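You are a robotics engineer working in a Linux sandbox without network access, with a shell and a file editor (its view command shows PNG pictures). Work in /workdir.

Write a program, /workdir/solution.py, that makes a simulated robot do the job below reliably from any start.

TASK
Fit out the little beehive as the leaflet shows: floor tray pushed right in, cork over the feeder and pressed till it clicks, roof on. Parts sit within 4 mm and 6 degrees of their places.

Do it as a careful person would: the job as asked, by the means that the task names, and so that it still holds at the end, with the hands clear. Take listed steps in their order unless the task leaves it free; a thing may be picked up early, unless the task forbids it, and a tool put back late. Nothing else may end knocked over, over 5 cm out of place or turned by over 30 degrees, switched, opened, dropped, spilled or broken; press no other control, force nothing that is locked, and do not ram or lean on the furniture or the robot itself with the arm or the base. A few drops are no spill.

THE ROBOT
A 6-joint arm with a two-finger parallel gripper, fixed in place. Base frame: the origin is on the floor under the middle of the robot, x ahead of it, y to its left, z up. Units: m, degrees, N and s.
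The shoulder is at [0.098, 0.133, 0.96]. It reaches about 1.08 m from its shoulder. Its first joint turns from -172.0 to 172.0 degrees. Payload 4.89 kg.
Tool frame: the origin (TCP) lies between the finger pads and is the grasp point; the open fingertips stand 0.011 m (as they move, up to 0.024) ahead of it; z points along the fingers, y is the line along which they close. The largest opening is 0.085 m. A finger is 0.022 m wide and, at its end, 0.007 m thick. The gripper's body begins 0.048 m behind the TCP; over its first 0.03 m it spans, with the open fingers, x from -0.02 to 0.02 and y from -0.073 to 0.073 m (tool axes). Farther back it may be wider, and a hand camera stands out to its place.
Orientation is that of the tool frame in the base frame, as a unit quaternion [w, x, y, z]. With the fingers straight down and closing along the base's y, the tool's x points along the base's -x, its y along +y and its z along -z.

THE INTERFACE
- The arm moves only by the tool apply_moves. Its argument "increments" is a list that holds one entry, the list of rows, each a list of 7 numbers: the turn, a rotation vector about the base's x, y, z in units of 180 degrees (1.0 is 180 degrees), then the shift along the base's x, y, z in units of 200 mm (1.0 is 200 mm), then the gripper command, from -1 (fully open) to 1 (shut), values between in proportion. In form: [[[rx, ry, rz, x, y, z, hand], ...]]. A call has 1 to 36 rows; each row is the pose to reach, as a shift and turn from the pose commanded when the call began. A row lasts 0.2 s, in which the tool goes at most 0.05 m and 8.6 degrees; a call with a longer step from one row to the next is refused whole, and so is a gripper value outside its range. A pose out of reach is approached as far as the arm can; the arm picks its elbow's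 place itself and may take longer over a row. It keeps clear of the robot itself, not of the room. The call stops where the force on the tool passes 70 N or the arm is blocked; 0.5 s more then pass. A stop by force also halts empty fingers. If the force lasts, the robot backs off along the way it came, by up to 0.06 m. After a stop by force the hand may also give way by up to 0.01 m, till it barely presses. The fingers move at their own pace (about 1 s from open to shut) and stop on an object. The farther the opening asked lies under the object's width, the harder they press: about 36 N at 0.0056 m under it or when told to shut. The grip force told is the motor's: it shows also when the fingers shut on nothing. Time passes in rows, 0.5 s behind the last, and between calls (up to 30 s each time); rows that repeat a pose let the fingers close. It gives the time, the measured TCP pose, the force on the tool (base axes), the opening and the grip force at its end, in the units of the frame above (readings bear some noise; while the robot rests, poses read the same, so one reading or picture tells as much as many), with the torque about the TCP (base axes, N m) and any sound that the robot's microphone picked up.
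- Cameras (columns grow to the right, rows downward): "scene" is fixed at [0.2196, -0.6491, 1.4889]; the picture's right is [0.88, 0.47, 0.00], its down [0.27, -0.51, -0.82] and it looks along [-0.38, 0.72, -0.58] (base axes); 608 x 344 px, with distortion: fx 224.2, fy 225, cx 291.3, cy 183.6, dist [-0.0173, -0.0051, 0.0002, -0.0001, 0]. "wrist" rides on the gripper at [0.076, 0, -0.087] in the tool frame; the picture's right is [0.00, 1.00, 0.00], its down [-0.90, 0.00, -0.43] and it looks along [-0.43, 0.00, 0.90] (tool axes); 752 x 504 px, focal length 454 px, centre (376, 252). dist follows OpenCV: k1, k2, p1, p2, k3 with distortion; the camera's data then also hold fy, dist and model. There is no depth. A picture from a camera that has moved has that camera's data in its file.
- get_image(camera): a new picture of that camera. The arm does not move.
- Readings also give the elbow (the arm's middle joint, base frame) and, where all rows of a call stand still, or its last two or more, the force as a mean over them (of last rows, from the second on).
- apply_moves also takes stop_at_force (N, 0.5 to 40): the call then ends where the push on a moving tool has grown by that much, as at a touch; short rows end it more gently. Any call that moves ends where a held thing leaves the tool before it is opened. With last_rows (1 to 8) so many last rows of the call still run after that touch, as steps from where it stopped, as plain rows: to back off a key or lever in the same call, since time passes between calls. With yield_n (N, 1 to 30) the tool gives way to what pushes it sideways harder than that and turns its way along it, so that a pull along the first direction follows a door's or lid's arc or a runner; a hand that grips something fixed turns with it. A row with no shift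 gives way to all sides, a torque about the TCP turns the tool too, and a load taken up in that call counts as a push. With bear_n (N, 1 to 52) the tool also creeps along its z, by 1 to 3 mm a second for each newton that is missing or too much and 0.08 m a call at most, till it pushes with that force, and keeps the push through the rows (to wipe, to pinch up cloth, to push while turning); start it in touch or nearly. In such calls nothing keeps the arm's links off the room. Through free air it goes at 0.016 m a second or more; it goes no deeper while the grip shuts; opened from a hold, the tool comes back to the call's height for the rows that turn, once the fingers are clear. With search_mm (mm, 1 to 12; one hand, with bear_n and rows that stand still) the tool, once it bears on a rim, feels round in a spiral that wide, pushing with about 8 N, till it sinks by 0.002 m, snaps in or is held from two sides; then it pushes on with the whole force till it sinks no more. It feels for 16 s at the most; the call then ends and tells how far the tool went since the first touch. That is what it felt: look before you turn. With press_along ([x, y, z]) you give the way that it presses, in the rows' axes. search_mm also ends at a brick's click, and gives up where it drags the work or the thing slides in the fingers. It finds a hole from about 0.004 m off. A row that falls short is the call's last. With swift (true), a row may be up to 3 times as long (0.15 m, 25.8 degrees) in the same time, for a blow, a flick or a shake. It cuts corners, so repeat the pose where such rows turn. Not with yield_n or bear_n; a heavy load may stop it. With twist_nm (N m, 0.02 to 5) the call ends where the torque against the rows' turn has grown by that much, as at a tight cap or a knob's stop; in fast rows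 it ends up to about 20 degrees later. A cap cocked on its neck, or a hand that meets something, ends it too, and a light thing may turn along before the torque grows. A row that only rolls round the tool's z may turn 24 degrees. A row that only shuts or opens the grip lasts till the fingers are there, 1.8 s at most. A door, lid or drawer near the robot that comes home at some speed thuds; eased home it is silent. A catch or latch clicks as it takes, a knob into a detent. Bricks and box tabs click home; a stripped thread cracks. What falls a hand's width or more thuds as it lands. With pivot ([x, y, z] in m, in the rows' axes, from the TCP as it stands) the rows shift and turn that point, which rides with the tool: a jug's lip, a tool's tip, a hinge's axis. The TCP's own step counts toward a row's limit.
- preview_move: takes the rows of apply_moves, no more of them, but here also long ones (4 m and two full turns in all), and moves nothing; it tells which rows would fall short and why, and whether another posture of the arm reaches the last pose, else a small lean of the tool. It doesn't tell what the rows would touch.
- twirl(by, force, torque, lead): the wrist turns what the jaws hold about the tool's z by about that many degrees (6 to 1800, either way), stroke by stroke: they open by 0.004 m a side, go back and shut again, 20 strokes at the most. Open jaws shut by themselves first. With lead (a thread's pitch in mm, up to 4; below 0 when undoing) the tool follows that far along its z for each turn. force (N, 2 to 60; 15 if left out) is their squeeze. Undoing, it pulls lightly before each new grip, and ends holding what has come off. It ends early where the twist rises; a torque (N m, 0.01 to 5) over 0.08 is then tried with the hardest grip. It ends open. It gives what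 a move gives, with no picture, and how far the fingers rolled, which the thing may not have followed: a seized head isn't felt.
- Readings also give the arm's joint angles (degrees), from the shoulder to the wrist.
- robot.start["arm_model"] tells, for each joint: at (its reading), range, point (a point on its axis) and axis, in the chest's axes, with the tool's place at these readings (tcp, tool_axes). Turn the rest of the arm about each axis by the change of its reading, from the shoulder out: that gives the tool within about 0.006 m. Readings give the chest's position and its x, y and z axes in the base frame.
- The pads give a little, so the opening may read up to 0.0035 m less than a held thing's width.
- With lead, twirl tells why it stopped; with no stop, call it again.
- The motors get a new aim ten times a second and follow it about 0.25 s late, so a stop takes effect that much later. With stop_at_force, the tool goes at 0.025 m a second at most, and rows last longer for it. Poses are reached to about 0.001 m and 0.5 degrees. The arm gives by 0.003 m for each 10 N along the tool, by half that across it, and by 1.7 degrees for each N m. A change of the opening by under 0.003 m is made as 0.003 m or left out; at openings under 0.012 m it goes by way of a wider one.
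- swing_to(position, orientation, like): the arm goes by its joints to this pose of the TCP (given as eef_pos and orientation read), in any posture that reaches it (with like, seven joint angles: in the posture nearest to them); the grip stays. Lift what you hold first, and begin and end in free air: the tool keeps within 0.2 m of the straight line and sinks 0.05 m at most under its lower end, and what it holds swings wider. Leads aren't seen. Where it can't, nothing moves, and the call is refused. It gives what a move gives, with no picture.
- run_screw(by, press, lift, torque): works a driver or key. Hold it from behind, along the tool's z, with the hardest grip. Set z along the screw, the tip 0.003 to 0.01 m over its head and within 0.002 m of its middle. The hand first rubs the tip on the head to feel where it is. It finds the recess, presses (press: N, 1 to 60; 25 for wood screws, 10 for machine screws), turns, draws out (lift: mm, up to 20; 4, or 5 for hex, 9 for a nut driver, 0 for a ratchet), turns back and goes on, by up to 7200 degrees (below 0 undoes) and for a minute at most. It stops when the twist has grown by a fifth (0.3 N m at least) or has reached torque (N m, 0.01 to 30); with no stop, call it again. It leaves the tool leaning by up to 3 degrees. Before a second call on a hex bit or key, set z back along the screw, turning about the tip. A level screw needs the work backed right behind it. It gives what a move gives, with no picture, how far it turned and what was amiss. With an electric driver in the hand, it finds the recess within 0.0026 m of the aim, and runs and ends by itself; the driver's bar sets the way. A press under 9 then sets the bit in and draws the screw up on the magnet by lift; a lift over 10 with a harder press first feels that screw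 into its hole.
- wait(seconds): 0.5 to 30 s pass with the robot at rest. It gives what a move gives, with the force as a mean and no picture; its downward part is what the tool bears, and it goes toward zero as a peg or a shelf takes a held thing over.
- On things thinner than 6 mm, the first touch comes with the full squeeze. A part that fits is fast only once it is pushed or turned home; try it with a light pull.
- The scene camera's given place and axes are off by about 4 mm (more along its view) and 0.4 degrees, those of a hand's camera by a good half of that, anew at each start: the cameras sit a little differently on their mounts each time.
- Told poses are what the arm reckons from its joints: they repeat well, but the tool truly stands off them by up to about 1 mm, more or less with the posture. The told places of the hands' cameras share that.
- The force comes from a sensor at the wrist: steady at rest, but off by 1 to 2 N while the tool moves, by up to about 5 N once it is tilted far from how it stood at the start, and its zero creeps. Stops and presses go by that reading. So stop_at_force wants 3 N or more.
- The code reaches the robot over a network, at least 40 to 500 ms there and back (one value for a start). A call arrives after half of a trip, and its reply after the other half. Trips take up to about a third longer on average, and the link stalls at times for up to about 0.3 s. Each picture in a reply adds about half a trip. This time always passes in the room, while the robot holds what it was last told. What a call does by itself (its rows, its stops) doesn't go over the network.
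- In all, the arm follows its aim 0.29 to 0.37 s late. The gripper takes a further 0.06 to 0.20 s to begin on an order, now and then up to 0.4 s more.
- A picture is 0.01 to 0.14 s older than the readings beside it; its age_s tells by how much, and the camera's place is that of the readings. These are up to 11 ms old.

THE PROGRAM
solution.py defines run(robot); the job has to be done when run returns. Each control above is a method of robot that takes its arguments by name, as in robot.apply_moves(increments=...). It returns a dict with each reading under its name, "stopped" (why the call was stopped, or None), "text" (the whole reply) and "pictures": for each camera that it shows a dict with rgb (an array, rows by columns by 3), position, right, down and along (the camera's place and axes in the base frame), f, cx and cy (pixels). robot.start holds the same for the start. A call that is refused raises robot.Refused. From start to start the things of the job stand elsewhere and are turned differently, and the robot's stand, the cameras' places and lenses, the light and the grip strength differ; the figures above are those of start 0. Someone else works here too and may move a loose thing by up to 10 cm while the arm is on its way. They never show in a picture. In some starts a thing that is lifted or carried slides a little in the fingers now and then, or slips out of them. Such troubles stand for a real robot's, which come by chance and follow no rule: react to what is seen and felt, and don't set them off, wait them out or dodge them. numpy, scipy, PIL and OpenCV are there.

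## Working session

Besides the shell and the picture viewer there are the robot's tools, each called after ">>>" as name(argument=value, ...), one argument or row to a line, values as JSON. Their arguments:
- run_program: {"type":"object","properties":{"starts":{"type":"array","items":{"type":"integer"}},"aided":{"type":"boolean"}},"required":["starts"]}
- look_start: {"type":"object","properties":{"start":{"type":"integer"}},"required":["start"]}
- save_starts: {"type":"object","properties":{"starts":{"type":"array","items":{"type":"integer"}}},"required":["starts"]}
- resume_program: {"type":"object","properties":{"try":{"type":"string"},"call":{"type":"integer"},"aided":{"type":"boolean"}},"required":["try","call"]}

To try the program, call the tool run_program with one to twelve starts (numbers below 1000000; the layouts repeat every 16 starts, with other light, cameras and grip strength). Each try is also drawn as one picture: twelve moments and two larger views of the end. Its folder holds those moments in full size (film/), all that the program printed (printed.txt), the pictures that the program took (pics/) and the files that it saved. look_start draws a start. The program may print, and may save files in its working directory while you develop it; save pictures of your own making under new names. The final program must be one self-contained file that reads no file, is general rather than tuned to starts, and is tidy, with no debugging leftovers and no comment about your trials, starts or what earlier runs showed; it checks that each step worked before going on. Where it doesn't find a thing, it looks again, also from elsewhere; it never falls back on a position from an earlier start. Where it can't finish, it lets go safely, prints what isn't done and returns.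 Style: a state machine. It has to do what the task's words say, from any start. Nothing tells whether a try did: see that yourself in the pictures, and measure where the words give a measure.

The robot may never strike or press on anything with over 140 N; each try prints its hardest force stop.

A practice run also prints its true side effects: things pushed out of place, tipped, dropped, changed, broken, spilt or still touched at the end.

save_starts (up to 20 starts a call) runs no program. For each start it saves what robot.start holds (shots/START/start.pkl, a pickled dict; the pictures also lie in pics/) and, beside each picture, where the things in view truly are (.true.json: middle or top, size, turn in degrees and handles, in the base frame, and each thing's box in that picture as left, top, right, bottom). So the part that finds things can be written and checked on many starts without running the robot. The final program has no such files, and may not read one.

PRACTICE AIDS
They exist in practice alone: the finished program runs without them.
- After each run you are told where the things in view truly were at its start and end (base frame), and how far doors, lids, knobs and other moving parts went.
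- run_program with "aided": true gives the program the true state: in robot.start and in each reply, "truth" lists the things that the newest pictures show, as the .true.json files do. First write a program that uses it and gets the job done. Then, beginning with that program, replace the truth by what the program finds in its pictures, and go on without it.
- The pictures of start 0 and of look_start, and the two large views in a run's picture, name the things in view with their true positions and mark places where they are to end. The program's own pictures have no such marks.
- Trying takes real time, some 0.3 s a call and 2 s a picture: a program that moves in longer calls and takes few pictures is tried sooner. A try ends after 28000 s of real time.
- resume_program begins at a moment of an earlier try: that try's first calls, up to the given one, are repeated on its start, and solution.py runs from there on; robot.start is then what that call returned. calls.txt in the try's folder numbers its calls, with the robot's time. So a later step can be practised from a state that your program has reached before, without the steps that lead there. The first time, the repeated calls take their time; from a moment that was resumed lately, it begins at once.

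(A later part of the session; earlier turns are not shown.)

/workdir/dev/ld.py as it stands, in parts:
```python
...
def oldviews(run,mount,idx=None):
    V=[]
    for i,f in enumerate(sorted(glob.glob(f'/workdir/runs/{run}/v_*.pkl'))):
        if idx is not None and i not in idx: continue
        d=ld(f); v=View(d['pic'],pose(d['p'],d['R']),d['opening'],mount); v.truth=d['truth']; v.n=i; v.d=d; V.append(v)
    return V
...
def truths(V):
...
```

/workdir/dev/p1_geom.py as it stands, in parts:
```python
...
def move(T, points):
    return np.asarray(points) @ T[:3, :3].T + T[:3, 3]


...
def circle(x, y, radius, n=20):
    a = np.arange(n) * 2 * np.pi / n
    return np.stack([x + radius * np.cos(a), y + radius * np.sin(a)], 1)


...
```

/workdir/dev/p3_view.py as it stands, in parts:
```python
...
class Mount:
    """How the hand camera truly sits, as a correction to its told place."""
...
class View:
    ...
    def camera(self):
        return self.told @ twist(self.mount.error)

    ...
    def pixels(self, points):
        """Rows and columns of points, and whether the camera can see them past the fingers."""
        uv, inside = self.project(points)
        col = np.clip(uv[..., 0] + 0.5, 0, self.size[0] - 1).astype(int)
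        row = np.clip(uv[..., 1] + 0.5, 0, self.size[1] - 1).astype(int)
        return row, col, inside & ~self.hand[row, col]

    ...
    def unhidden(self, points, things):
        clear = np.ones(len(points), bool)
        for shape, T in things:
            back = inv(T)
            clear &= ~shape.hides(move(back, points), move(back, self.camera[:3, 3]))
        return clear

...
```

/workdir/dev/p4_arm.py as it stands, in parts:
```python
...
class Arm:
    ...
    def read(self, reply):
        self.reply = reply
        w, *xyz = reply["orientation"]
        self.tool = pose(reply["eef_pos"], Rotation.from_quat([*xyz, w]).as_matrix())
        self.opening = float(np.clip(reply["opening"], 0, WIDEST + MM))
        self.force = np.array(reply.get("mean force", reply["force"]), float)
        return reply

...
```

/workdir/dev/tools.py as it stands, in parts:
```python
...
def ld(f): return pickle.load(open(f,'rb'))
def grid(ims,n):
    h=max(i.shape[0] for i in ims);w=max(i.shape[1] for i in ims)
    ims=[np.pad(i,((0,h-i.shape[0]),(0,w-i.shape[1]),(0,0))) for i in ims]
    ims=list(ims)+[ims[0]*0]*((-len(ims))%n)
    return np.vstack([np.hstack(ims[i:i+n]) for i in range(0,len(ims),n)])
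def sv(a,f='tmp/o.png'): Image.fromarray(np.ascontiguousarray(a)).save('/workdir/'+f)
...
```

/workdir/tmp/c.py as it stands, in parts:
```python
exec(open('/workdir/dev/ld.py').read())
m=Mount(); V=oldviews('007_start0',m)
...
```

```bash
cd /workdir/dev; cat p3_view.py p4_arm.py; cat dbg.py e2.py ld.py tools.py build.sh
```

```text
# ---------------------------------------------------------------- pictures and edge fitting

class Mount:
    """How the hand camera truly sits, as a correction to its told place."""

    def __init__(self):
        self.error = np.zeros(6)


class View:
    """A picture of the hand camera."""

    def __init__(self, picture, tool, opening, mount):
        self.rgb, self.tool, self.opening, self.mount = picture["rgb"], tool, opening, mount
        axes = np.array([picture["right"], picture["down"], picture["along"]], float).T
        u, _, vt = np.linalg.svd(axes)
        self.told = pose(picture["position"], u @ vt)
        self.f = np.array([picture["f"], picture.get("fy", picture["f"])])
        self.centre = np.array([picture["cx"], picture["cy"]]) - 0.5
        self.dist = np.array(picture.get("dist", np.zeros(5)), float)
        self.size = np.array(self.rgb.shape[1::-1])
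        self.smooth = cv2.GaussianBlur(np.sqrt(self.rgb.astype(np.float32) + 8) * 16, (0, 0), 0.7)
        self.hand = self._hand_mask()

    @property
    def camera(self):
        return self.told @ twist(self.mount.error)

    def _hand_mask(self):
        mask = np.zeros(self.rgb.shape[:2], np.uint8)
        for corners in finger_outlines(self.opening):
            uv = self.project(move(self.tool, corners))[0]
            cv2.fillConvexPoly(mask, cv2.convexHull(uv.astype(np.int32)), 1)
        return cv2.dilate(mask, np.ones((9, 9), np.uint8)) > 0

    def project(self, points):
        """Pixels of points in the base frame, and whether they lie in the picture."""
        q = move(inv(self.camera), points)
        xy = q[..., :2] / np.maximum(q[..., 2:], 0.005)
        ahead = q[..., 2] > 0.02
        if self.dist.any():
            k1, k2, p1, p2, k3 = self.dist
            x, y = xy[..., 0], xy[..., 1]
            r = np.minimum(x * x + y * y, 2.0)
            xy = xy * (1 + r * (k1 + r * (k2 + r * k3)))[..., None] + np.stack(
                [2 * p1 * x * y + p2 * (r + 2 * x * x), p1 * (r + 2 * y * y) + 2 * p2 * x * y], -1)
        uv = xy * self.f + self.centre
        return uv, ahead & (uv > 3).all(-1) & (uv < self.size - 4).all(-1)

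    def pixels(self, points):
        """Rows and columns of points, and whether the camera can see them past the fingers."""
        uv, inside = self.project(points)
        col = np.clip(uv[..., 0] + 0.5, 0, self.size[0] - 1).astype(int)
        row = np.clip(uv[..., 1] + 0.5, 0, self.size[1] - 1).astype(int)
        return row, col, inside & ~self.hand[row, col]

    def on_level(self, uv, z):
        """Where the rays through these pixels meet the level z."""
        K = np.array([[self.f[0], 0, self.centre[0]], [0, self.f[1], self.centre[1]], [0, 0, 1]])
        xy = cv2.undistortPoints(np.array(uv, float).reshape(-1, 1, 2), K, self.dist).reshape(-1, 2)
        C = self.camera
        rays = np.c_[xy, np.ones(len(xy))] @ C[:3, :3].T
        return C[:3, 3] + rays * ((z - C[2, 3]) / np.minimum(rays[:, 2], -1e-3))[:, None]

    def unhidden(self, points, things):
        clear = np.ones(len(points), bool)
        for shape, T in things:
            back = inv(T)
            clear &= ~shape.hides(move(back, points), move(back, self.camera[:3, 3]))
        return clear

    def visible(self, shape, T, others=(), past_hand=False):
        """Indices of the shape's edge points that show in this picture."""
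        sight = move(inv(T), self.camera[:3, 3]) - shape.points
        sight /= np.linalg.norm(sight, axis=1, keepdims=True)
        a, b = np.sum(sight * shape.left, 1), np.sum(sight * shape.right, 1)
        points = move(T, shape.points)
        seen = self.project(points)[1] if past_hand else self.pixels(points)[2]
        seen &= np.where(shape.sharp, np.maximum(a, b) > 0.05, a * b < 0)
        k = np.flatnonzero(seen & (np.abs(np.sum(sight * shape.tangents, 1)) < 0.97))
        lifted = move(T, shape.points[k] + 0.2 * MM * (shape.left[k] + shape.right[k]))
        return k[self.unhidden(lifted, [(shape, T), *others])]

    def edge_hits(self, shape, T, k, reach):
        """For edge points: their pixels, normals, the offsets to the likeliest picture edge, and which have one."""
        uv = self.project(move(T, shape.points[k]))[0]
        along = self.project(move(T, shape.points[k] + 0.2 * MM * shape.tangents[k]))[0] - uv
        along /= np.linalg.norm(along, axis=1, keepdims=True) + 1e-9
        normal = np.stack([-along[:, 1], along[:, 0]], 1)
        steps = np.arange(-np.ceil(reach) - 1, np.ceil(reach) + 1.1, 0.5)
        spots = uv[:, None] + steps[None, :, None] * normal[:, None]
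        profile = 0
        for side in (-2, -1, 0, 1, 2):
            at = (spots + side * along[:, None]).astype(np.float32)
            profile = profile + cv2.remap(self.smooth, at[..., 0], at[..., 1], cv2.INTER_LINEAR) / 5
        slope = np.linalg.norm(profile[:, 2:] - profile[:, :-2], axis=2)
        before, peak, after = slope[:, :-2], slope[:, 1:-1], slope[:, 2:]
        offsets = steps[2:-2] + 0.25 * (before - after) / np.minimum(before - 2 * peak + after, -1e-6)
        is_peak = (peak >= before) & (peak > after) & (peak > 3.5)
        merit = np.where(is_peak, np.sqrt(np.minimum(peak, 40)) * np.exp(-(offsets / reach) ** 2), 0)
        best = merit.argmax(1)
        rows = np.arange(len(k))
        return uv, normal, offsets[rows, best], merit[rows, best] > 0.5

    def equations(self, shape, T, k, reach):
        """Weighted least-squares rows that draw the edges onto the picture's: by the thing's twist, by the mount's."""
        _, normal, offset, found = self.edge_hits(shape, T, k, reach)
        p, normal, offset = shape.points[k][found], normal[found], offset[found]
        to_camera = inv(self.camera) @ T
        q = move(to_camera, p)
        n = normal * self.f / q[:, 2:]
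        pull = np.c_[n, -np.sum(n * q[:, :2], 1) / q[:, 2]]
        local = pull @ to_camera[:3, :3]
        weight = 1 / np.sqrt(1 + (offset / (0.25 * reach)) ** 2)
        by_thing = np.c_[local, np.cross(p, local)] * weight[:, None]
        by_mount = -np.c_[pull, np.cross(q, pull)] * weight[:, None]
        return by_thing, by_mount, offset * weight


ON_TABLE = (50, 50, 0.02, 0.01, 0.01, 30)
FREE = (20, 20, 20, 20, 20, 20)


def spread(sigmas):
    """A pose's uncertainty, from mm and degrees to m and radians."""
    return np.array(sigmas, float) * np.r_[[MM] * 3, [np.pi / 180] * 3]


def fit(views, shape, T, sigmas=ON_TABLE, others=(), reaches=(6, 4, 3, 2, 2, 1.5, 1.5), about=None, prior=None):
    """Draws the pose T onto the pictures' edges; sigmas tell how far it may stray from the prior, in its own axes."""
    pivot = shift(*(np.zeros(3) if about is None else about))
    carry = np.eye(6)
    carry[:3, 3:] = np.cross(pivot[:3, 3], np.eye(3)).T
    prior = T if prior is None else prior
    stiff = np.diag(1 / spread(sigmas) ** 2)
    for i, reach in enumerate(reaches):
        if i % 3 == 0:
            seen = [(v, k) for v in views for k in [v.visible(shape, T, others)] if len(k)]
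        off = inv(prior @ pivot) @ T @ pivot
        H, g = stiff.copy(), -stiff @ np.r_[off[:3, 3], rotvec(off)]
        for view, k in seen:
            J, _, r = view.equations(shape, T, k, reach)
            J = J @ carry
            H += J.T @ J
            g += J.T @ r
        T = T @ pivot @ twist(np.linalg.solve(H, g)) @ inv(pivot)
    return T


def edge_match(views, shape, T, others=()):
    """The share of the shape's visible edge points that lie on a picture edge, and their number."""
    good = total = 0
    for view in views:
        k = view.visible(shape, T, others)
        if len(k):
            _, _, offset, found = view.edge_hits(shape, T, k, 2.0)
            good += np.sum(found * np.exp(-(offset / 1.1) ** 2))
            total += len(k)
    return good / max(total, 1), total


def calibrate(mount, views, things, fixed=()):
    """Fits the camera's mount together with the poses of things ([shape, pose, sigmas]) seen from several sides."""
    size = 6 + 6 * len(things)
    stiff = 1 / np.concatenate([spread((3, 3, 3, 0.4, 0.4, 0.4))] + [spread(t[2]) for t in things]) ** 2
    for reach in (8, 6, 4, 3, 3, 2, 2, 1.5, 1.5, 1.5):
        H, g = np.diag(stiff), np.zeros(size)
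        g[:6] = -stiff[:6] * mount.error
        for view in views:
            for i, (shape, T, _) in enumerate(things):
                k = view.visible(shape, T, [t[:2] for t in things if t[0] is not shape])
                if len(k):
                    by_thing, by_mount, r = view.equations(shape, T, k, reach)
                    J, at = np.c_[by_mount, by_thing], np.r_[0:6, 6 + 6 * i:12 + 6 * i]
                    H[np.ix_(at, at)] += J.T @ J
                    g[at] += J.T @ r
            for shape, T in fixed:
                T = view.tool @ T
                _, J, r = view.equations(shape, T, view.visible(shape, T, past_hand=True), 2 * reach)
                H[:6, :6] += J.T @ J
                g[:6] += J.T @ r
        step = np.linalg.solve(H, g)
        mount.error = mount.error + step[:6]
        for i, thing in enumerate(things):
            thing[1] = thing[1] @ twist(step[6 + 6 * i:12 + 6 * i])


# ---------------------------------------------------------------- the arm

class Kinematics:
    """The arm's joints for tool poses and back, in the elbow-up posture. Angles are in degrees."""

    UPPER, FORE, SIDE, WRIST, HAND = 0.425, 0.392, 0.134, 0.1, 0.242

    def __init__(self, start):
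        model = start["arm_model"]
        self.shoulder = np.array(start["chest position"]) + model["point"][0]
        limits = np.delete(np.array(model["range"], float), 2, axis=0)
        self.low = np.maximum(limits[:, 0] + 4, [-120, -60, 13, -60, 18, -180])
        self.high = np.minimum(limits[:, 1] - 4, [120, 110, 152, 215, 162, 180])

    def joints(self, poses):
        """Joint angles for a stack of poses; NaN where one is out of reach."""
        poses = np.asarray(poses).reshape(-1, 4, 4)
        ahead, across = poses[:, :3, 2], poses[:, :3, 0]
        w = poses[:, :3, 3] - self.HAND * ahead - self.shoulder
        with np.errstate(invalid="ignore"):
            base = np.arctan2(w[:, 1], w[:, 0]) - np.arcsin(self.SIDE / np.hypot(w[:, 0], w[:, 1]))
            out = np.stack([np.cos(base), np.sin(base), 0 * base], 1)
            swing = np.arccos(np.clip(np.sum(ahead * np.cross(Z, out), 1), -1, 1))
            pitch = np.arctan2(-ahead[:, 2], np.sum(ahead * out, 1))
            offset = out * np.sin(pitch)[:, None] + Z * np.cos(pitch)[:, None]
            r, h = np.sum(w * out, 1) - self.WRIST * np.sin(pitch), w[:, 2] - self.WRIST * np.cos(pitch)
            elbow = np.arccos((r * r + h * h - self.UPPER ** 2 - self.FORE ** 2) / (2 * self.UPPER * self.FORE))
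            lift = np.arctan2(r, h) - np.arctan2(self.FORE * np.sin(elbow), self.UPPER + self.FORE * np.cos(elbow))
            roll = np.arctan2(np.sum(np.cross(-offset, across) * ahead, 1), np.sum(-offset * across, 1))
            q = np.degrees(np.stack([base, lift, elbow, lift + elbow + np.pi / 2 - pitch, swing, roll], 1))
            q[~((q >= self.low) & (q <= self.high)).all(1)] = np.nan
        return q

    def reaches(self, poses):
        """Whether the arm can pass through these poses one after the other."""
        q = self.joints(poses)
        return not np.isnan(q).any() and (len(q) < 2 or np.abs(np.diff(q, axis=0)).max() < 40)

    def links(self, q):
        """Elbow, end of the forearm, the two wrist points and the tool's poses for a stack of joint angles."""
        base, lift, elbow, bend, swing, roll = np.radians(np.atleast_2d(q)).T
        out = np.stack([np.cos(base), np.sin(base), 0 * base], 1)
        side = np.cross(Z, out)

        def leaning(angle):
            return out * np.sin(angle)[:, None] + Z * np.cos(angle)[:, None]

        pitch = lift + elbow + np.pi / 2 - bend
        knee = self.shoulder + self.UPPER * leaning(lift)
        fore = knee + self.FORE * leaning(lift + elbow)
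        first = fore + self.SIDE * side
        second = first + self.WRIST * leaning(pitch)
        ahead = leaning(pitch + np.pi / 2) * np.sin(swing)[:, None] + side * np.cos(swing)[:, None]
        across = -leaning(pitch) * np.cos(roll)[:, None] - np.cross(ahead, leaning(pitch)) * np.sin(roll)[:, None]
        poses = np.tile(np.eye(4), (len(base), 1, 1))
        poses[:, :3] = np.stack([across, np.cross(ahead, across), ahead, second + self.HAND * ahead], 2)
        return knee, fore, first, second, poses

    def spheres(self, q):
        """Spheres (x, y, z, radius) along the forearm and the wrist, for a stack of joint angles."""
        knee, fore, first, second, _ = self.links(q)
        runs = ((knee, fore, (0.3, 0.45, 0.6, 0.72, 0.84, 0.94)), (fore, first, (-0.1, 0.25, 0.6, 0.95)),
                (first, second, (0.3, 0.65, 1.05)))
        centres = np.stack([a + (b - a) * t for a, b, ts in runs for t in ts], 1)
        return np.concatenate([centres, np.full(centres.shape[:2] + (1,), 0.046)], 2)


def straight(A, B, step=0.012, degrees=5.0):
    """Poses along the straight way from A to B, both included."""
    distance, angle = apart(A, B)
    return [blend(A, B, t) for t in np.linspace(0, 1, 2 + int(max(distance / step, angle / degrees)))]


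def pointing(heading, lean=0.0, roll=0.0):
    """A tool pose that points down, leaning toward the heading; without roll, the camera stands behind it."""
    return turn(Z, heading) @ turn(Y, 180 - lean) @ turn(Z, roll)


def viewing(target, distance, heading, pitch):
    """The tool pose from which the camera looks at the target along this heading, so many degrees below level."""
    camera = shift(*target) @ turn(Z, heading) @ turn(Y, 90 + pitch) @ turn(Z, 90) @ shift(z=-distance)
    u, _, vt = np.linalg.svd(CAMERA[:3, :3])
    return camera @ inv(pose(CAMERA[:3, 3], u @ vt))


class Arm:
    """Moves the robot and keeps its latest readings."""

    def __init__(self, robot):
        self.robot, self.mount = robot, Mount()
        self.kinematics = Kinematics(robot.start)
        self.grip, self.sounds = -1.0, []
        self.read(robot.start)

    def read(self, reply):
        self.reply = reply
        w, *xyz = reply["orientation"]
        self.tool = pose(reply["eef_pos"], Rotation.from_quat([*xyz, w]).as_matrix())
        self.opening = float(np.clip(reply["opening"], 0, WIDEST + MM))
        self.force = np.array(reply.get("mean force", reply["force"]), float)
        return reply

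    def run(self, poses, **options):
        """Goes through the poses, one a row; tells why it was stopped, or None."""
        for first in range(0, len(poses), 36):
            start = self.tool if first == 0 else poses[first - 1]
            rows = [[*(rotvec(T[:3, :3] @ start[:3, :3].T) / np.pi), *((T[:3, 3] - start[:3, 3]) / 0.2), self.grip]
                    for T in poses[first:first + 36]]
            reply = self.read(self.robot.apply_moves(increments=[np.array(rows, float).tolist()], **options))
            if reply["stopped"]:
                return reply["stopped"]
        return None

    def follow(self, way, speed=0.2, spin=38.0, rest=1, **options):
        """Goes along a way of poses at about this speed (m/s and degrees/s), easing in and out."""
        way = [self.tool] + list(way)
        costs = [max(d / speed, a / spin) + 1e-9 for d, a in map(apart, way, way[1:])]
        times = np.r_[0, np.cumsum(costs)]
        count = int(np.ceil(times[-1] / 0.2)) + (speed > 0.06)
        pace = np.minimum(1, np.minimum(np.arange(count) + 1, count - np.arange(count)) / (2.0 if speed > 0.06 else 1.0))
        poses = []
        for t in np.cumsum(pace) / pace.sum() * times[-1]:
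            i = min(np.searchsorted(times, t, "right") - 1, len(costs) - 1)
            poses.append(blend(way[i], way[i + 1], (t - times[i]) / costs[i]))
        return self.run(poses + poses[-1:] * rest, **options)

    def settle(self, target):
        """Takes out what is left of the error in reaching a pose in free air."""
        for _ in range(3):
            distance, angle = apart(self.tool, target)
            if distance < 0.2 * MM and angle < 0.1:
                break
            self.follow([target], speed=0.05, spin=15)

    def open_to(self, opening):
        self.grip = float(np.clip(1 - 2 * opening / WIDEST, -1, 1))
        self.run([self.tool])

    def picture(self):
        return View(self.robot.get_image(camera="wrist")["pictures"]["wrist"], self.tool, self.opening, self.mount)

import pickle, time
_n=[0]
def _picture(self):
    o=self.robot.get_image(camera="wrist"); P=o['pictures']['wrist']
    pickle.dump(dict(pic={k:v for k,v in P.items()},truth=o.get('truth'),p=self.tool[:3,3],R=self.tool[:3,:3],opening=self.opening,q=self.reply['joint angles'],mount=self.mount.error.copy()),open(f'v_{_n[0]:03d}.pkl','wb'))
    v=View(P,self.tool,self.opening,self.mount); v.n=_n[0]; v.truth=o.get('truth'); _n[0]+=1
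    return v
Arm.picture=_picture
np.set_printoptions(precision=3,suppress=True,linewidth=160)

def jgo(A,T):
    K=A.kinematics; q0,q1=K.joints([A.tool,T]); assert not np.isnan(q1).any()
    A.follow(K.links(np.linspace(q0,q1,30))[-1])
def run(robot):
    A=Arm(robot); K=A.kinematics
    for b,r in ((-16,0.78),(8,0.80),(8,0.52),(32,0.62),(54,0.66),(72,0.52)):
        t=K.shoulder*[1,1,0]+[r*np.cos(np.radians(b)),r*np.sin(np.radians(b)),TABLE]
        T=viewing(t,0.51,b,72); jgo(A,T); v=A.picture()
        e=inv(T)@A.tool
        print(np.round(np.r_[e[:3,3]*1000,np.degrees(rotvec(e))],2), np.round((K.links(np.delete(A.reply['joint angles'],2))[-1][0]-A.tool)[:3,3]*1000,1))
import glob
for _f in sorted(glob.glob('/workdir/dev/p[0-9]_*.py'))+['/workdir/dev/tools.py']: exec(compile(open(_f).read(),_f,'exec'))
def oldviews(run,mount,idx=None):
    V=[]
    for i,f in enumerate(sorted(glob.glob(f'/workdir/runs/{run}/v_*.pkl'))):
        if idx is not None and i not in idx: continue
        d=ld(f); v=View(d['pic'],pose(d['p'],d['R']),d['opening'],mount); v.truth=d['truth']; v.n=i; v.d=d; V.append(v)
    return V
SH={'hive body':HIVE,'floor tray':TRAY,'entrance gate':GATE,'queen excluder':EXCLUDER,'feeder':FEEDER,'comb frame':FRAME,'crown board':BOARD,'hive roof':ROOF,'cork':CORK,'frame holder':RACK,'gate holder':STAND}
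def truths(V):
    D={}
    for v in V:
        for t in v.truth or []:
            if t['name'] not in SH: continue
            sh=SH[t['name']]; c=t['centre']; T=planar(c[0],c[1],t['yaw'],c[2])
            if t['name']=='entrance gate': T=T@turn(X,t['tilt'])
            D[t['name'],tuple(c)]=(t['name'],sh,T@shift(*-sh.middle))
    return list(D.values())
# development helpers (not part of the solution)
import pickle,glob,json,sys,os
from PIL import Image
def ld(f): return pickle.load(open(f,'rb'))
def grid(ims,n):
    h=max(i.shape[0] for i in ims);w=max(i.shape[1] for i in ims)
    ims=[np.pad(i,((0,h-i.shape[0]),(0,w-i.shape[1]),(0,0))) for i in ims]
    ims=list(ims)+[ims[0]*0]*((-len(ims))%n)
    return np.vstack([np.hstack(ims[i:i+n]) for i in range(0,len(ims),n)])
def sv(a,f='tmp/o.png'): Image.fromarray(np.ascontiguousarray(a)).save('/workdir/'+f)
np.set_printoptions(precision=4,suppress=True,linewidth=160)
def rect(view,T,xr,yr,res=0.25,tick=5):
    """picture rectified on the xy plane of T (mm ranges), with ticks"""
    xs=np.arange(xr[0],xr[1],res);ys=np.arange(yr[1],yr[0],-res)
    P=np.stack(np.broadcast_arrays(xs[None,:],ys[:,None],0.),-1)*MM
    uv=view.project(move(T,P.reshape(-1,3)))[0].reshape(len(ys),len(xs),2).astype(np.float32)
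    im=cv2.remap(view.rgb,uv[...,0],uv[...,1],cv2.INTER_CUBIC)
    for x in range(int(np.ceil(xr[0]/tick))*tick,int(xr[1]),tick):
        c=int(round((x-xr[0])/res)); big=x%(2*tick)==0
        for y in range(int(np.ceil(yr[0]/tick))*tick,int(yr[1]),tick):
            r=int(round((yr[1]-y)/res))
            if r<im.shape[0] and c<im.shape[1]: im[r,c]=(255,0,255)
        cv2.line(im,(c,0),(c,8 if big else 4),(255,0,255),1)
        if big: cv2.putText(im,str(x),(c-10,20),0,0.35,(255,0,255),1)
    for y in range(int(np.ceil(yr[0]/tick))*tick,int(yr[1]),tick):
        r=int(round((yr[1]-y)/res)); big=y%(2*tick)==0
        cv2.line(im,(0,r),(8 if big else 4,r),(255,0,255),1)
        if big: cv2.putText(im,str(y),(10,r+4),0,0.35,(255,0,255),1)
    return im
def draw(view,items,scale=1,crop=False,others=()):
    im=cv2.resize(view.rgb,None,fx=scale,fy=scale,interpolation=cv2.INTER_CUBIC); U=[]
    for sh,T in items:
        k=view.visible(sh,T,others)
        if not len(k): continue
        uv,n,off,ok=view.edge_hits(sh,T,k,2.5); U.append(uv)
        for p,o,g in zip(uv,off,ok):
            q=(p+0.5)*scale-0.5
            cv2.circle(im,(int(q[0]*16),int(q[1]*16)),16,(0,255,0) if g and abs(o)<0.8 else (255,0,255),-1,cv2.LINE_AA,4)
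    if crop and U:
        U=np.vstack(U)*scale; a=np.maximum(U.min(0)-15,0).astype(int); b=(U.max(0)+15).astype(int); im=im[a[1]:b[1],a[0]:b[0]]
    return im
#!/bin/bash
cd /workdir; cat dev/p[0-9]_*.py "$@" > solution.py; python3 -m py_compile solution.py && wc -l solution.py
```

```bash
cd /workdir; cat dev/dimfit.py; ls shots/0 shots/0/pics runs/007_start0 runs/007_start0/*/ | head -60; python3 -c "
import json
d=json.load(open('shots/0/pics/'+[f for f in __import__('os').listdir('shots/0/pics') if 'scene.true' in f][0]))
for t in (d if isinstance(d,list) else d.get('things',d)): print(t)
"
```

```text
def dimfit(make,par,obs,free=None,iters=3,steps=(1.0,0.5,0.25),sig=(3,3,.7,.2,.2,3)):
    """obs: list of [view,T]; each view's pose refitted separately. coordinate search on the params"""
    par=dict(par); free=free or list(par); T0=[o[1] for o in obs]
    def score(p):
        sh=make(**p); g=n=0
        for v,T in obs:
            k=v.visible(sh,T)
            if len(k):
                _,_,o,f=v.edge_hits(sh,T,k,3.0); g+=np.sum(f*np.exp(-(o/1.5)**2)); n+=len(k)
        return g/max(n,1)
    for st in steps:
        for it in range(iters):
            sh=make(**par)
            for o,t0 in zip(obs,T0): o[1]=fit([o[0]],sh,o[1],sig,prior=t0)
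            cur=score(par); ch=False
            for k in free:
                for d in (st,-st,2*st,-2*st):
                    p=dict(par); p[k]+=d
                    try: s=score(p)
                    except Exception: continue
                    if s>cur+1e-4: par,cur,ch=p,s,True; break
            if not ch: break
    print(round(cur,3),par); return par,make(**par)
def coarse(v,sh,T,r=0.003,a=1.0,sig=(3,3,.7,.2,.2,3)):
    return max((fit([v],sh,T@shift(dx,dy,0)@turn(Z,da),sig) for da in(-a,0,a) for dx in(-r,0,r) for dy in (-r,0,r)),key=lambda t:edge_match([v],sh,t)[0])
runs/007_start0:
calls.txt
film
film.png
pics
printed.txt
solution.py
v_000.pkl
v_001.pkl
v_002.pkl
v_003.pkl
v_004.pkl
v_005.pkl

runs/007_start0/film/:
00_0s.png
01_0s.png
02_5s.png
03_5s.png
04_5s.png
05_12s.png
06_12s.png
07_17s.png
08_17s.png
09_17s.png
10_18s.png
11_18s.png

runs/007_start0/pics/:
000_scene.json
000_scene.png
000_wrist.json
000_wrist.png
002_wrist.json
002_wrist.png
005_wrist.json
005_wrist.png
007_wrist.json
007_wrist.png
010_wrist.json
010_wrist.png
012_wrist.json
012_wrist.png
015_wrist.json
015_wrist.png

shots/0:
pics
start.pkl

shots/0/pics:
000_scene.json
000_scene.png
000_scene.true.json
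000_wrist.json
000_wrist.png
000_wrist.true.json
{'name': 'hive body', 'centre': [0.678, 0.342, 0.813], 'size': [0.244, 0.166, 0.146], 'yaw': -145.0, 'tilt': 0, 'foot_top_z': [0.74, 0.886], 'box': [454, 200, 549, 254]}
{'name': 'floor tray', 'centre': [0.457, 0.458, 0.754], 'size': [0.21, 0.11, 0.028], 'yaw': -175.0, 'tilt': 0, 'foot_top_z': [0.74, 0.768], 'box': [411, 193, 459, 216]}
{'name': 'entrance gate', 'centre': [1.038, 0.057, 0.745], 'size': [0.06, 0.026, 0.072], 'yaw': 47.0, 'tilt': 67, 'foot_top_z': [0.719, 0.771], 'box': [604, 318, 621, 337]}
{'name': 'queen excluder', 'centre': [0.81, 0.032, 0.803], 'size': [0.004, 0.111, 0.111], 'yaw': -45.0, 'tilt': 2, 'foot_top_z': [0.748, 0.859], 'box': [535, 288, 581, 318]}
{'name': 'feeder', 'centre': [0.298, 0.607, 0.792], 'size': [0.055, 0.109, 0.104], 'yaw': 149.0, 'tilt': 0, 'foot_top_z': [0.74, 0.844], 'box': [393, 161, 418, 186]}
{'name': 'comb frame', 'centre': [0.689, 0.152, 0.798], 'size': [0.018, 0.122, 0.1], 'yaw': -45.0, 'tilt': 0, 'foot_top_z': [0.748, 0.848], 'box': [487, 246, 527, 274]}
{'name': 'comb frame', 'centre': [0.719, 0.122, 0.798], 'size': [0.018, 0.122, 0.1], 'yaw': -45.0, 'tilt': 0, 'foot_top_z': [0.748, 0.848], 'box': [499, 255, 540, 284]}
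{'name': 'comb frame', 'centre': [0.749, 0.093, 0.798], 'size': [0.018, 0.122, 0.1], 'yaw': -45.0, 'tilt': 0, 'foot_top_z': [0.748, 0.848], 'box': [509, 265, 553, 294]}
{'name': 'comb frame', 'centre': [0.779, 0.063, 0.798], 'size': [0.018, 0.122, 0.1], 'yaw': -45.0, 'tilt': 0, 'foot_top_z': [0.748, 0.848], 'box': [522, 274, 567, 306]}
{'name': 'crown board', 'centre': [0.528, 0.697, 0.751], 'size': [0.23, 0.122, 0.022], 'yaw': 134.0, 'tilt': 0, 'foot_top_z': [0.74, 0.762], 'box': [424, 171, 473, 198]}
{'name': 'hive roof', 'centre': [0.908, 0.194, 0.778], 'size': [0.276, 0.176, 0.076], 'yaw': 137.0, 'tilt': 0, 'foot_top_z': [0.74, 0.816], 'box': [512, 239, 627, 332]}
{'name': 'cork', 'centre': [0.852, -0.119, 0.75], 'size': [0.04, 0.04, 0.019], 'yaw': 36.0, 'tilt': 0, 'foot_top_z': [0.74, 0.759], 'box': [568, 354, 590, 375]}
{'name': 'frame holder', 'centre': [0.75, 0.092, 0.754], 'size': [0.215, 0.11, 0.028], 'yaw': -45.0, 'tilt': 0, 'foot_top_z': [0.74, 0.768], 'box': [480, 259, 570, 328]}
{'name': 'gate holder', 'centre': [0.887, -0.003, 0.753], 'size': [0.05, 0.064, 0.026], 'yaw': 45.0, 'tilt': 0, 'foot_top_z': [0.74, 0.766], 'box': [560, 315, 599, 348]}
```

View /workdir/start0/pics/000_scene.png

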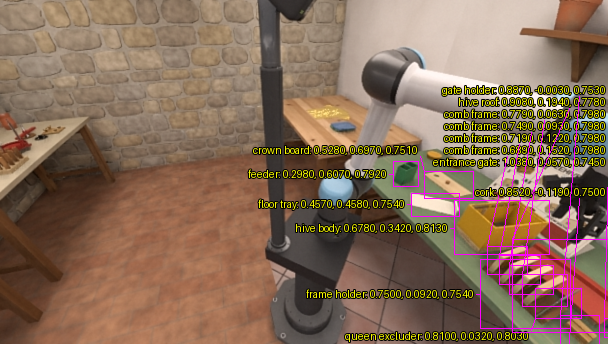

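View /workdir/start0/pics/000_wrist.png

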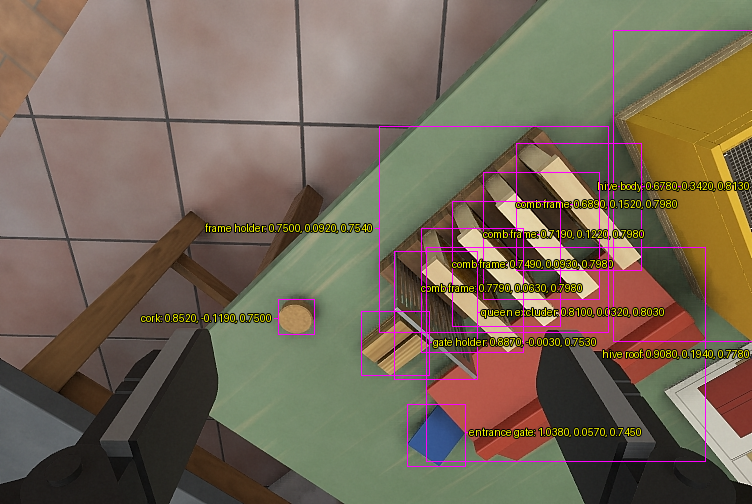

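```bash
cd /workdir; python3 -c "
import json,glob
names=set()
for s in range(16):
    for f in glob.glob(f'shots/{s}/pics/*.true.json'):
        d=json.load(open(f))
        for t in (d if isinstance(d,list) else d.get('things',d)): names.add(t['name'])
print(names)
"; cat runs/007_start0/printed.txt | head -40; ls tmp
```

```text
{'floor tray', 'feeder', 'queen excluder', 'crown board', 'gate holder', 'hive body', 'hive roof', 'cork', 'comb frame', 'frame holder', 'entrance gate'}
[ 0.25 -0.32 -0.17  0.02  0.26  0.13] [-0.  -0.2 -0.3]
[-0.58  0.39  0.33 -0.07 -0.03  0.18] [ 0.4 -0.8  0.1]
[ 0.38 -0.02 -0.15 -0.13 -0.26 -0.29] [ 0.2 -0.2  0.4]
[0.15 0.27 0.12 0.1  0.17 0.01] [-0.   0.1  0.7]
[-0.18 -0.84  0.38  0.03 -0.15  0.26] [-0.2  0.  -0.1]
[ 0.6   0.05 -0.23  0.14  0.23 -0.05] [0.4 0.  0. ]
Ts5.pkl
a.png
b.png
c.png
c.py
cal5.pkl
l.py
m.py
o.png
sc0.png
sc1.png
w0.png
w1.png
w2.png
w3.png
```

```bash
cd /workdir; cat > dev/lay.py <<'EOF'
exec(open('/workdir/dev/ld.py').read())
def layout(s):
    D={}
    fs=glob.glob(f'/workdir/shots/{s}/pics/*.true.json')
    class V: pass
    vs=[]
    for f in fs:
        d=json.load(open(f)); v=V(); v.truth=d if isinstance(d,list) else d.get('things',d); vs.append(v)
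    return truths(vs)
def topdown(items,scale=330,extra=None,title=''):
    W,H=int(1.15*scale),int(1.25*scale)
    im=np.full((H,W,3),255,np.uint8)
    def px(p): # picture: up = +x, left = +y
        p=np.atleast_2d(p); return np.stack([(0.9-p[:,1])*scale,(1.25-p[:,0])*scale],1).astype(np.int32)
    c=px([0.06,0])[0]
    for r in (0.925,1.05): cv2.circle(im,tuple(int(x) for x in c),int(r*scale),(200,200,200),1)
    col={'hive body':(220,180,0),'floor tray':(150,150,150),'entrance gate':(0,0,255),'feeder':(0,150,0),'hive roof':(200,0,0),'cork':(255,120,0),'crown board':(180,140,90)}
    for n,sh,T in items:
        for so in sh.solids:
            cv2.polylines(im,[cv2.convexHull(px(move(T,so.corners)))],True,col.get(n,(90,60,30)),1)
    if extra: extra(im,px)
    cv2.putText(im,title,(5,15),0,0.5,(0,0,0),1)
    return im
if __name__=='__main__':
    sv(grid([topdown(layout(s),title=str(s)) for s in range(16)],4))
EOF
python3 dev/lay.py
```

```text
(no output)
```

View /workdir/tmp/o.png

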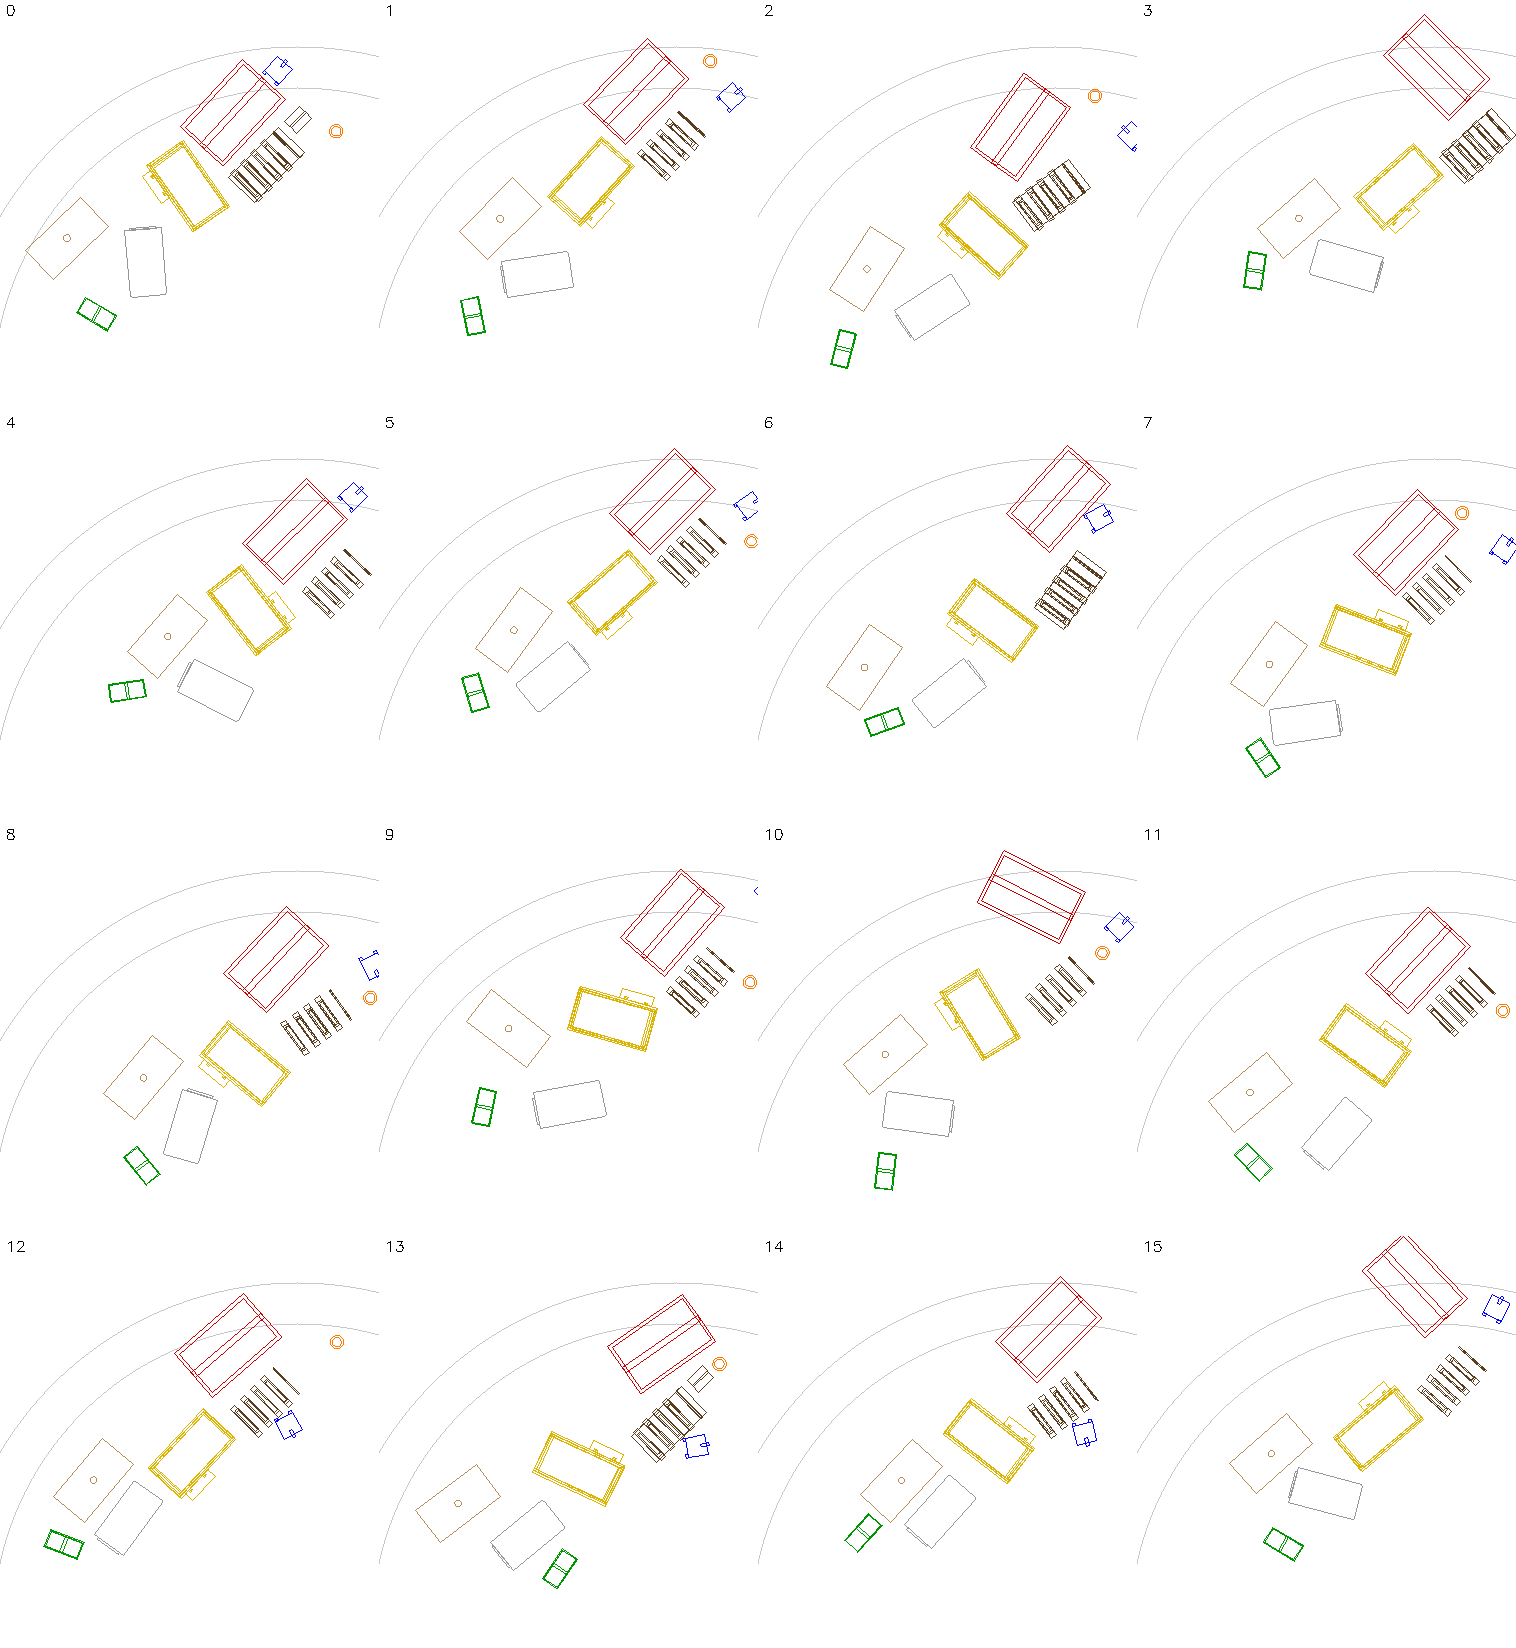

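```bash
cd /workdir; python3 -c "
exec(open('/workdir/dev/ld.py').read())
V=oldviews('008_start13',Mount())
sv(grid([cv2.resize(v.rgb,None,fx=0.7,fy=0.7,interpolation=cv2.INTER_AREA) for v in V],3))
"
```

```text
(no output)
```

View /workdir/tmp/o.png

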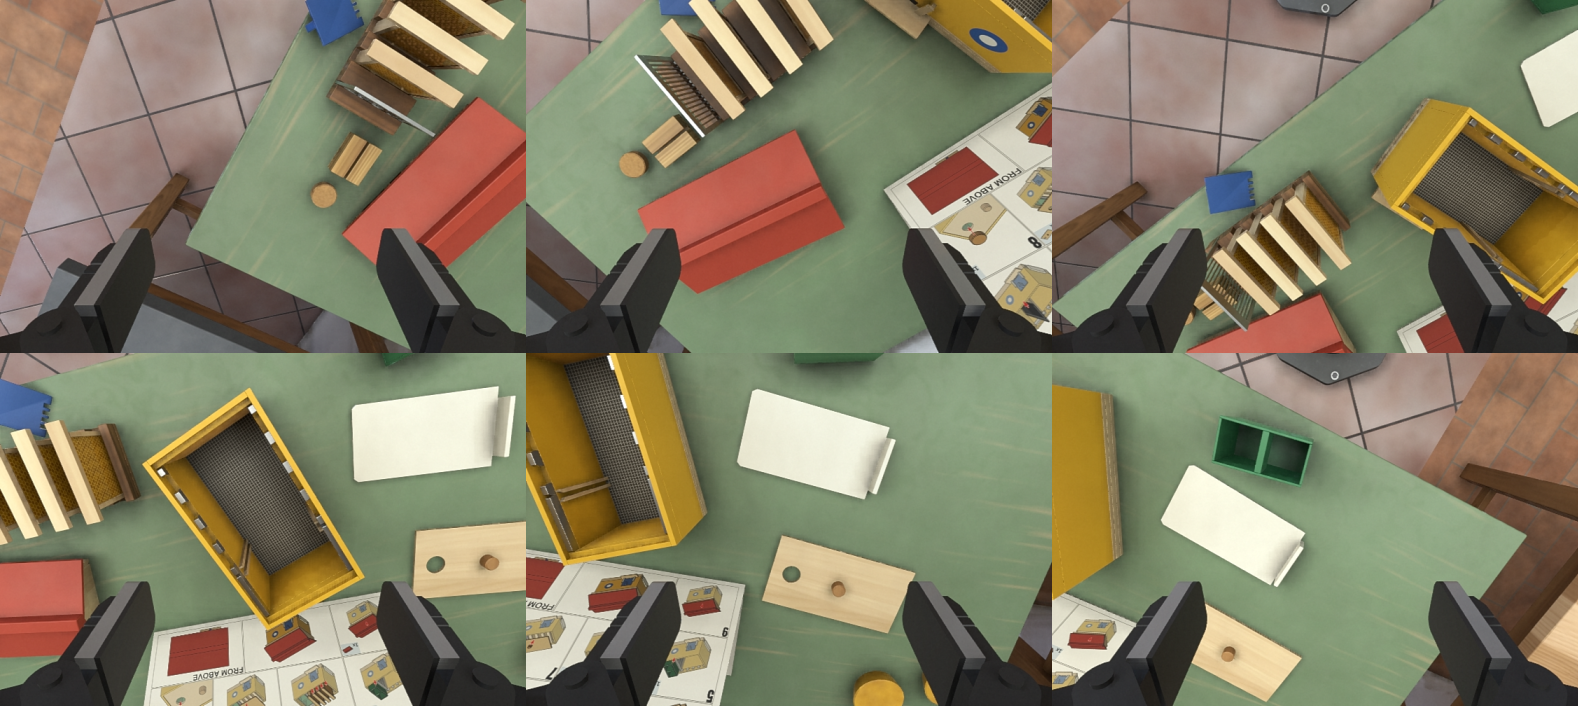

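```bash
cd /workdir; cat > tmp/col.py <<'EOF'
exec(open('/workdir/dev/ld.py').read())
runs=['007_start0']+[f'008_start{s}' for s in (2,19,5,22,8,25,13,31)]
import collections
def feat(rgb):
    l=np.log(rgb.astype(float)+6); return np.stack([l[...,0]-l[...,1],l[...,1]-l[...,2],l.mean(-1)],-1)
ALL=collections.defaultdict(list)
for r in runs:
    V=oldviews(r,Mount()); I=truths(V)
    px=np.vstack([cv2.blur(v.rgb,(3,3))[::4,::4].reshape(-1,3) for v in V]); f=feat(px)
    g=(f[:,0]<-0.06)&(f[:,1]>0.08)&(f[:,2]>4.3); t=np.median(f[g],0)
    print(r,t,np.median(px[g],0),g.mean().round(2),[np.median(ff[(ff[:,0]<-0.06)&(ff[:,1]>0.08)&(ff[:,2]>4.3)],0)[2].round(2) for v in V for ff in [feat(v.rgb[::4,::4].reshape(-1,3))]])
    ALL['table'].append(f[g]-t)
    for v in V:
        F=feat(cv2.blur(v.rgb,(3,3)))
        for n,sh,T in I:
            p=move(T,sh.skin); N=sh.skin_normals@T[:3,:3].T
            e=v.camera[:3,3]-p; e/=np.linalg.norm(e,axis=1,keepdims=True)
            row,col,ok=v.pixels(p); ok&=np.sum(e*N,1)>0.3
            ok&=v.unhidden(p+N*0.0005,[(s,t_) for _,s,t_ in I])
            for c in set(sh.skin_colours):
                for up in (0,1):
                    m=ok&(sh.skin_colours==c)&((N[:,2]>0.7)==up)
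                    if c and m.any(): ALL[f'{n}/{c}/{"top" if up else "side"}'].append(F[row[m],col[m]]-t)
for k in sorted(ALL):
    a=np.vstack(ALL[k]); print(f'{k:32s}{len(a):7d}',*[np.percentile(a[:,i],[5,20,50,80,95]).round(2) for i in range(3)])
EOF
python3 tmp/col.py
```

```text
007_start0 [-0.1345  0.2264  4.8781] [123. 142. 112.] 0.34 [np.float64(4.86), np.float64(4.82), np.float64(4.86), np.float64(4.92), np.float64(4.93), np.float64(4.87)]
008_start2 [-0.441   0.4715  4.4885] [ 72. 117.  70.] 0.01 [np.float64(nan), np.float64(nan), np.float64(nan), np.float64(nan), np.float64(4.53), np.float64(4.47)]
008_start19 [-0.3365  0.3986  4.5834] [ 85. 114.  77.] 0.01 [np.float64(4.85), np.float64(4.84), np.float64(4.92), np.float64(4.73), np.float64(4.74), np.float64(4.86)]
008_start5 [-0.0975  0.2466  4.8354] [122. 135. 104.] 0.34 [np.float64(4.8), np.float64(4.72), np.float64(4.91), np.float64(4.81), np.float64(4.86), np.float64(4.88)]
008_start22 [-0.1401  0.221   4.7995] [113. 131. 104.] 0.4 [np.float64(4.74), np.float64(4.77), np.float64(4.83), np.float64(4.79), np.float64(4.78), np.float64(4.89)]
008_start8 [-0.1128  0.2616  4.7923] [116. 131.  99.] 0.37 [np.float64(4.82), np.float64(4.81), np.float64(4.73), np.float64(4.77), np.float64(4.73), np.float64(4.84)]
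008_start25 [-0.0805  0.2431  4.9669] [141. 154. 119.] 0.33 [np.float64(5.0), np.float64(4.93), np.float64(5.04), np.float64(4.93), np.float64(4.87), np.float64(5.01)]
008_start13 [-0.1345  0.2389  4.8756] [124. 143. 111.] 0.37 [np.float64(4.89), np.float64(4.84), np.float64(4.84), np.float64(4.87), np.float64(4.86), np.float64(4.95)]
008_start31 [-0.2257  0.3421  4.6168] [ 93. 114.  79.] 0.01 [np.float64(4.59), np.float64(4.66), np.float64(4.73), np.float64(4.68), np.float64(4.64), np.float64(4.71)]
comb frame/wood/side               2822 [0.23 0.26 0.34 0.55 0.8 ] [-0.08  0.01  0.08  0.19  0.57] [-0.88 -0.45 -0.11  0.17  0.5 ]
comb frame/wood/top                5925 [0.13 0.21 0.26 0.46 0.59] [-0.2  -0.08 -0.02  0.01  0.03] [-0.01  0.4   0.49  0.65  0.9 ]
comb frame/yellow/side             6098 [0.37 0.48 0.54 0.78 0.99] [0.12 0.6  0.89 1.12 1.3 ] [-1.36 -1.16 -0.85 -0.47 -0.11]
cork/cork/side                      332 [0.17 0.33 0.38 0.6  0.79] [-0.09  0.    0.15  0.2   0.27] [-0.81 -0.53 -0.24  0.1   0.28]
cork/cork/top                       687 [0.12 0.35 0.36 0.56 0.78] [-0.02  0.06  0.16  0.18  0.19] [-0.02  0.07  0.13  0.23  0.54]
crown board/wood/side               496 [0.03 0.12 0.23 0.3  0.59] [-0.12 -0.06  0.01  0.04  0.08] [-0.37 -0.2  -0.07  0.31  0.41]
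crown board/wood/top              11604 [0.22 0.25 0.27 0.49 0.63] [-0.16 -0.09  0.01  0.02  0.05] [0.22 0.34 0.43 0.67 0.84]
entrance gate/blue/side             206 [-0.24 -0.18 -0.03  0.26  0.32] [-0.79 -0.7  -0.62 -0.16 -0.03] [-0.95 -0.56 -0.25 -0.01  0.3 ]
entrance gate/blue/top             2790 [-0.29 -0.25 -0.19  0.07  0.24] [-0.81 -0.72 -0.68 -0.63 -0.15] [-0.49 -0.34 -0.16  0.07  0.45]
feeder/green/side                  4777 [-0.75 -0.63 -0.45 -0.2  -0.02] [0.01 0.1  0.18 0.24 0.31] [-1.72 -1.39 -0.74 -0.42 -0.04]
feeder/green/top                    478 [-0.61 -0.41 -0.29 -0.06  0.1 ] [-0.08  0.02  0.09  0.15  0.23] [-1.04 -0.51 -0.18  0.01  0.3 ]
floor tray/white/side               524 [0.02 0.14 0.16 0.35 0.55] [-0.31 -0.17 -0.11 -0.1  -0.01] [-0.11  0.13  0.3   0.5   0.82]
floor tray/white/top              11638 [0.08 0.13 0.15 0.36 0.45] [-0.36 -0.29 -0.16 -0.15 -0.14] [0.53 0.58 0.65 0.87 1.03]
frame holder/brown/side             328 [0.15 0.32 0.4  0.47 0.7 ] [-0.04  0.07  0.17  0.26  0.34] [-1.23 -0.96 -0.71 -0.55 -0.26]
frame holder/brown/top             1027 [0.27 0.34 0.41 0.63 0.82] [-0.14 -0.06  0.02  0.09  0.17] [-1.11 -0.84 -0.55 -0.24  0.16]
gate holder/wood/side               464 [0.14 0.28 0.35 0.61 0.79] [-0.07  0.06  0.15  0.24  0.31] [-1.01 -0.75 -0.44 -0.01  0.32]
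gate holder/wood/top                807 [0.22 0.31 0.34 0.61 0.75] [-0.12  0.01  0.1   0.17  0.21] [-0.37  0.    0.17  0.43  0.66]
hive body/wood/side                 726 [0.15 0.24 0.27 0.44 0.69] [-0.1  -0.02  0.06  0.1   0.29] [-0.46 -0.28 -0.15  0.02  0.21]
hive body/wood/top                 6181 [0.18 0.2  0.24 0.49 0.65] [-0.26 -0.2  -0.11 -0.07  0.09] [-0.89 -0.65 -0.4  -0.06  0.21]
hive body/yellow/side              9139 [0.35 0.38 0.46 0.66 0.82] [0.23 0.85 1.   1.17 1.25] [-0.94 -0.67 -0.36 -0.18  0.08]
hive body/yellow/top               1314 [0.25 0.35 0.4  0.64 0.75] [0.13 0.51 0.73 0.88 1.12] [-0.55 -0.25  0.07  0.25  0.58]
hive roof/red/side                  905 [0.28 0.49 0.9  1.11 1.5 ] [-0.09 -0.06  0.03  0.11  0.15] [-0.85 -0.71 -0.44 -0.15  0.12]
hive roof/red/top                  8747 [0.77 0.8  0.95 1.2  1.36] [-0.23 -0.1  -0.07  0.    0.02] [-0.46 -0.34 -0.14  0.03  0.36]
table                            308695 [-0.02 -0.01  0.    0.01  0.03] [-0.03 -0.02  0.    0.02  0.03] [-0.3  -0.13  0.    0.09  0.15]
numpy/_core/fromnumeric.py:3860: RuntimeWarning: Mean of empty slice.
  return _methods._mean(a, axis=axis, dtype=dtype,
numpy/_core/_methods.py:136: RuntimeWarning: invalid value encountered in divide
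  ret = um.true_divide(
```

```bash
cd /workdir; python3 -c "
exec(open('/workdir/dev/ld.py').read())
ims=[]
for r in ('008_start2','008_start19','008_start31'):
    V=oldviews(r,Mount(),(1,3,4))
    ims+=[cv2.resize(v.rgb,None,fx=0.6,fy=0.6,interpolation=cv2.INTER_AREA) for v in V]
sv(grid(ims,3))
ims=[]
for s in sorted(int(x) for x in os.listdir('shots')):
    im=np.array(Image.open(f'shots/{s}/pics/000_wrist.png').convert('RGB')); im=cv2.resize(im,None,fx=0.4,fy=0.4,interpolation=cv2.INTER_AREA); cv2.putText(im,str(s),(5,20),0,0.7,(255,255,255),2); ims.append(im)
sv(grid(ims,5),'tmp/a.png')
"
```

```text
(no output)
```

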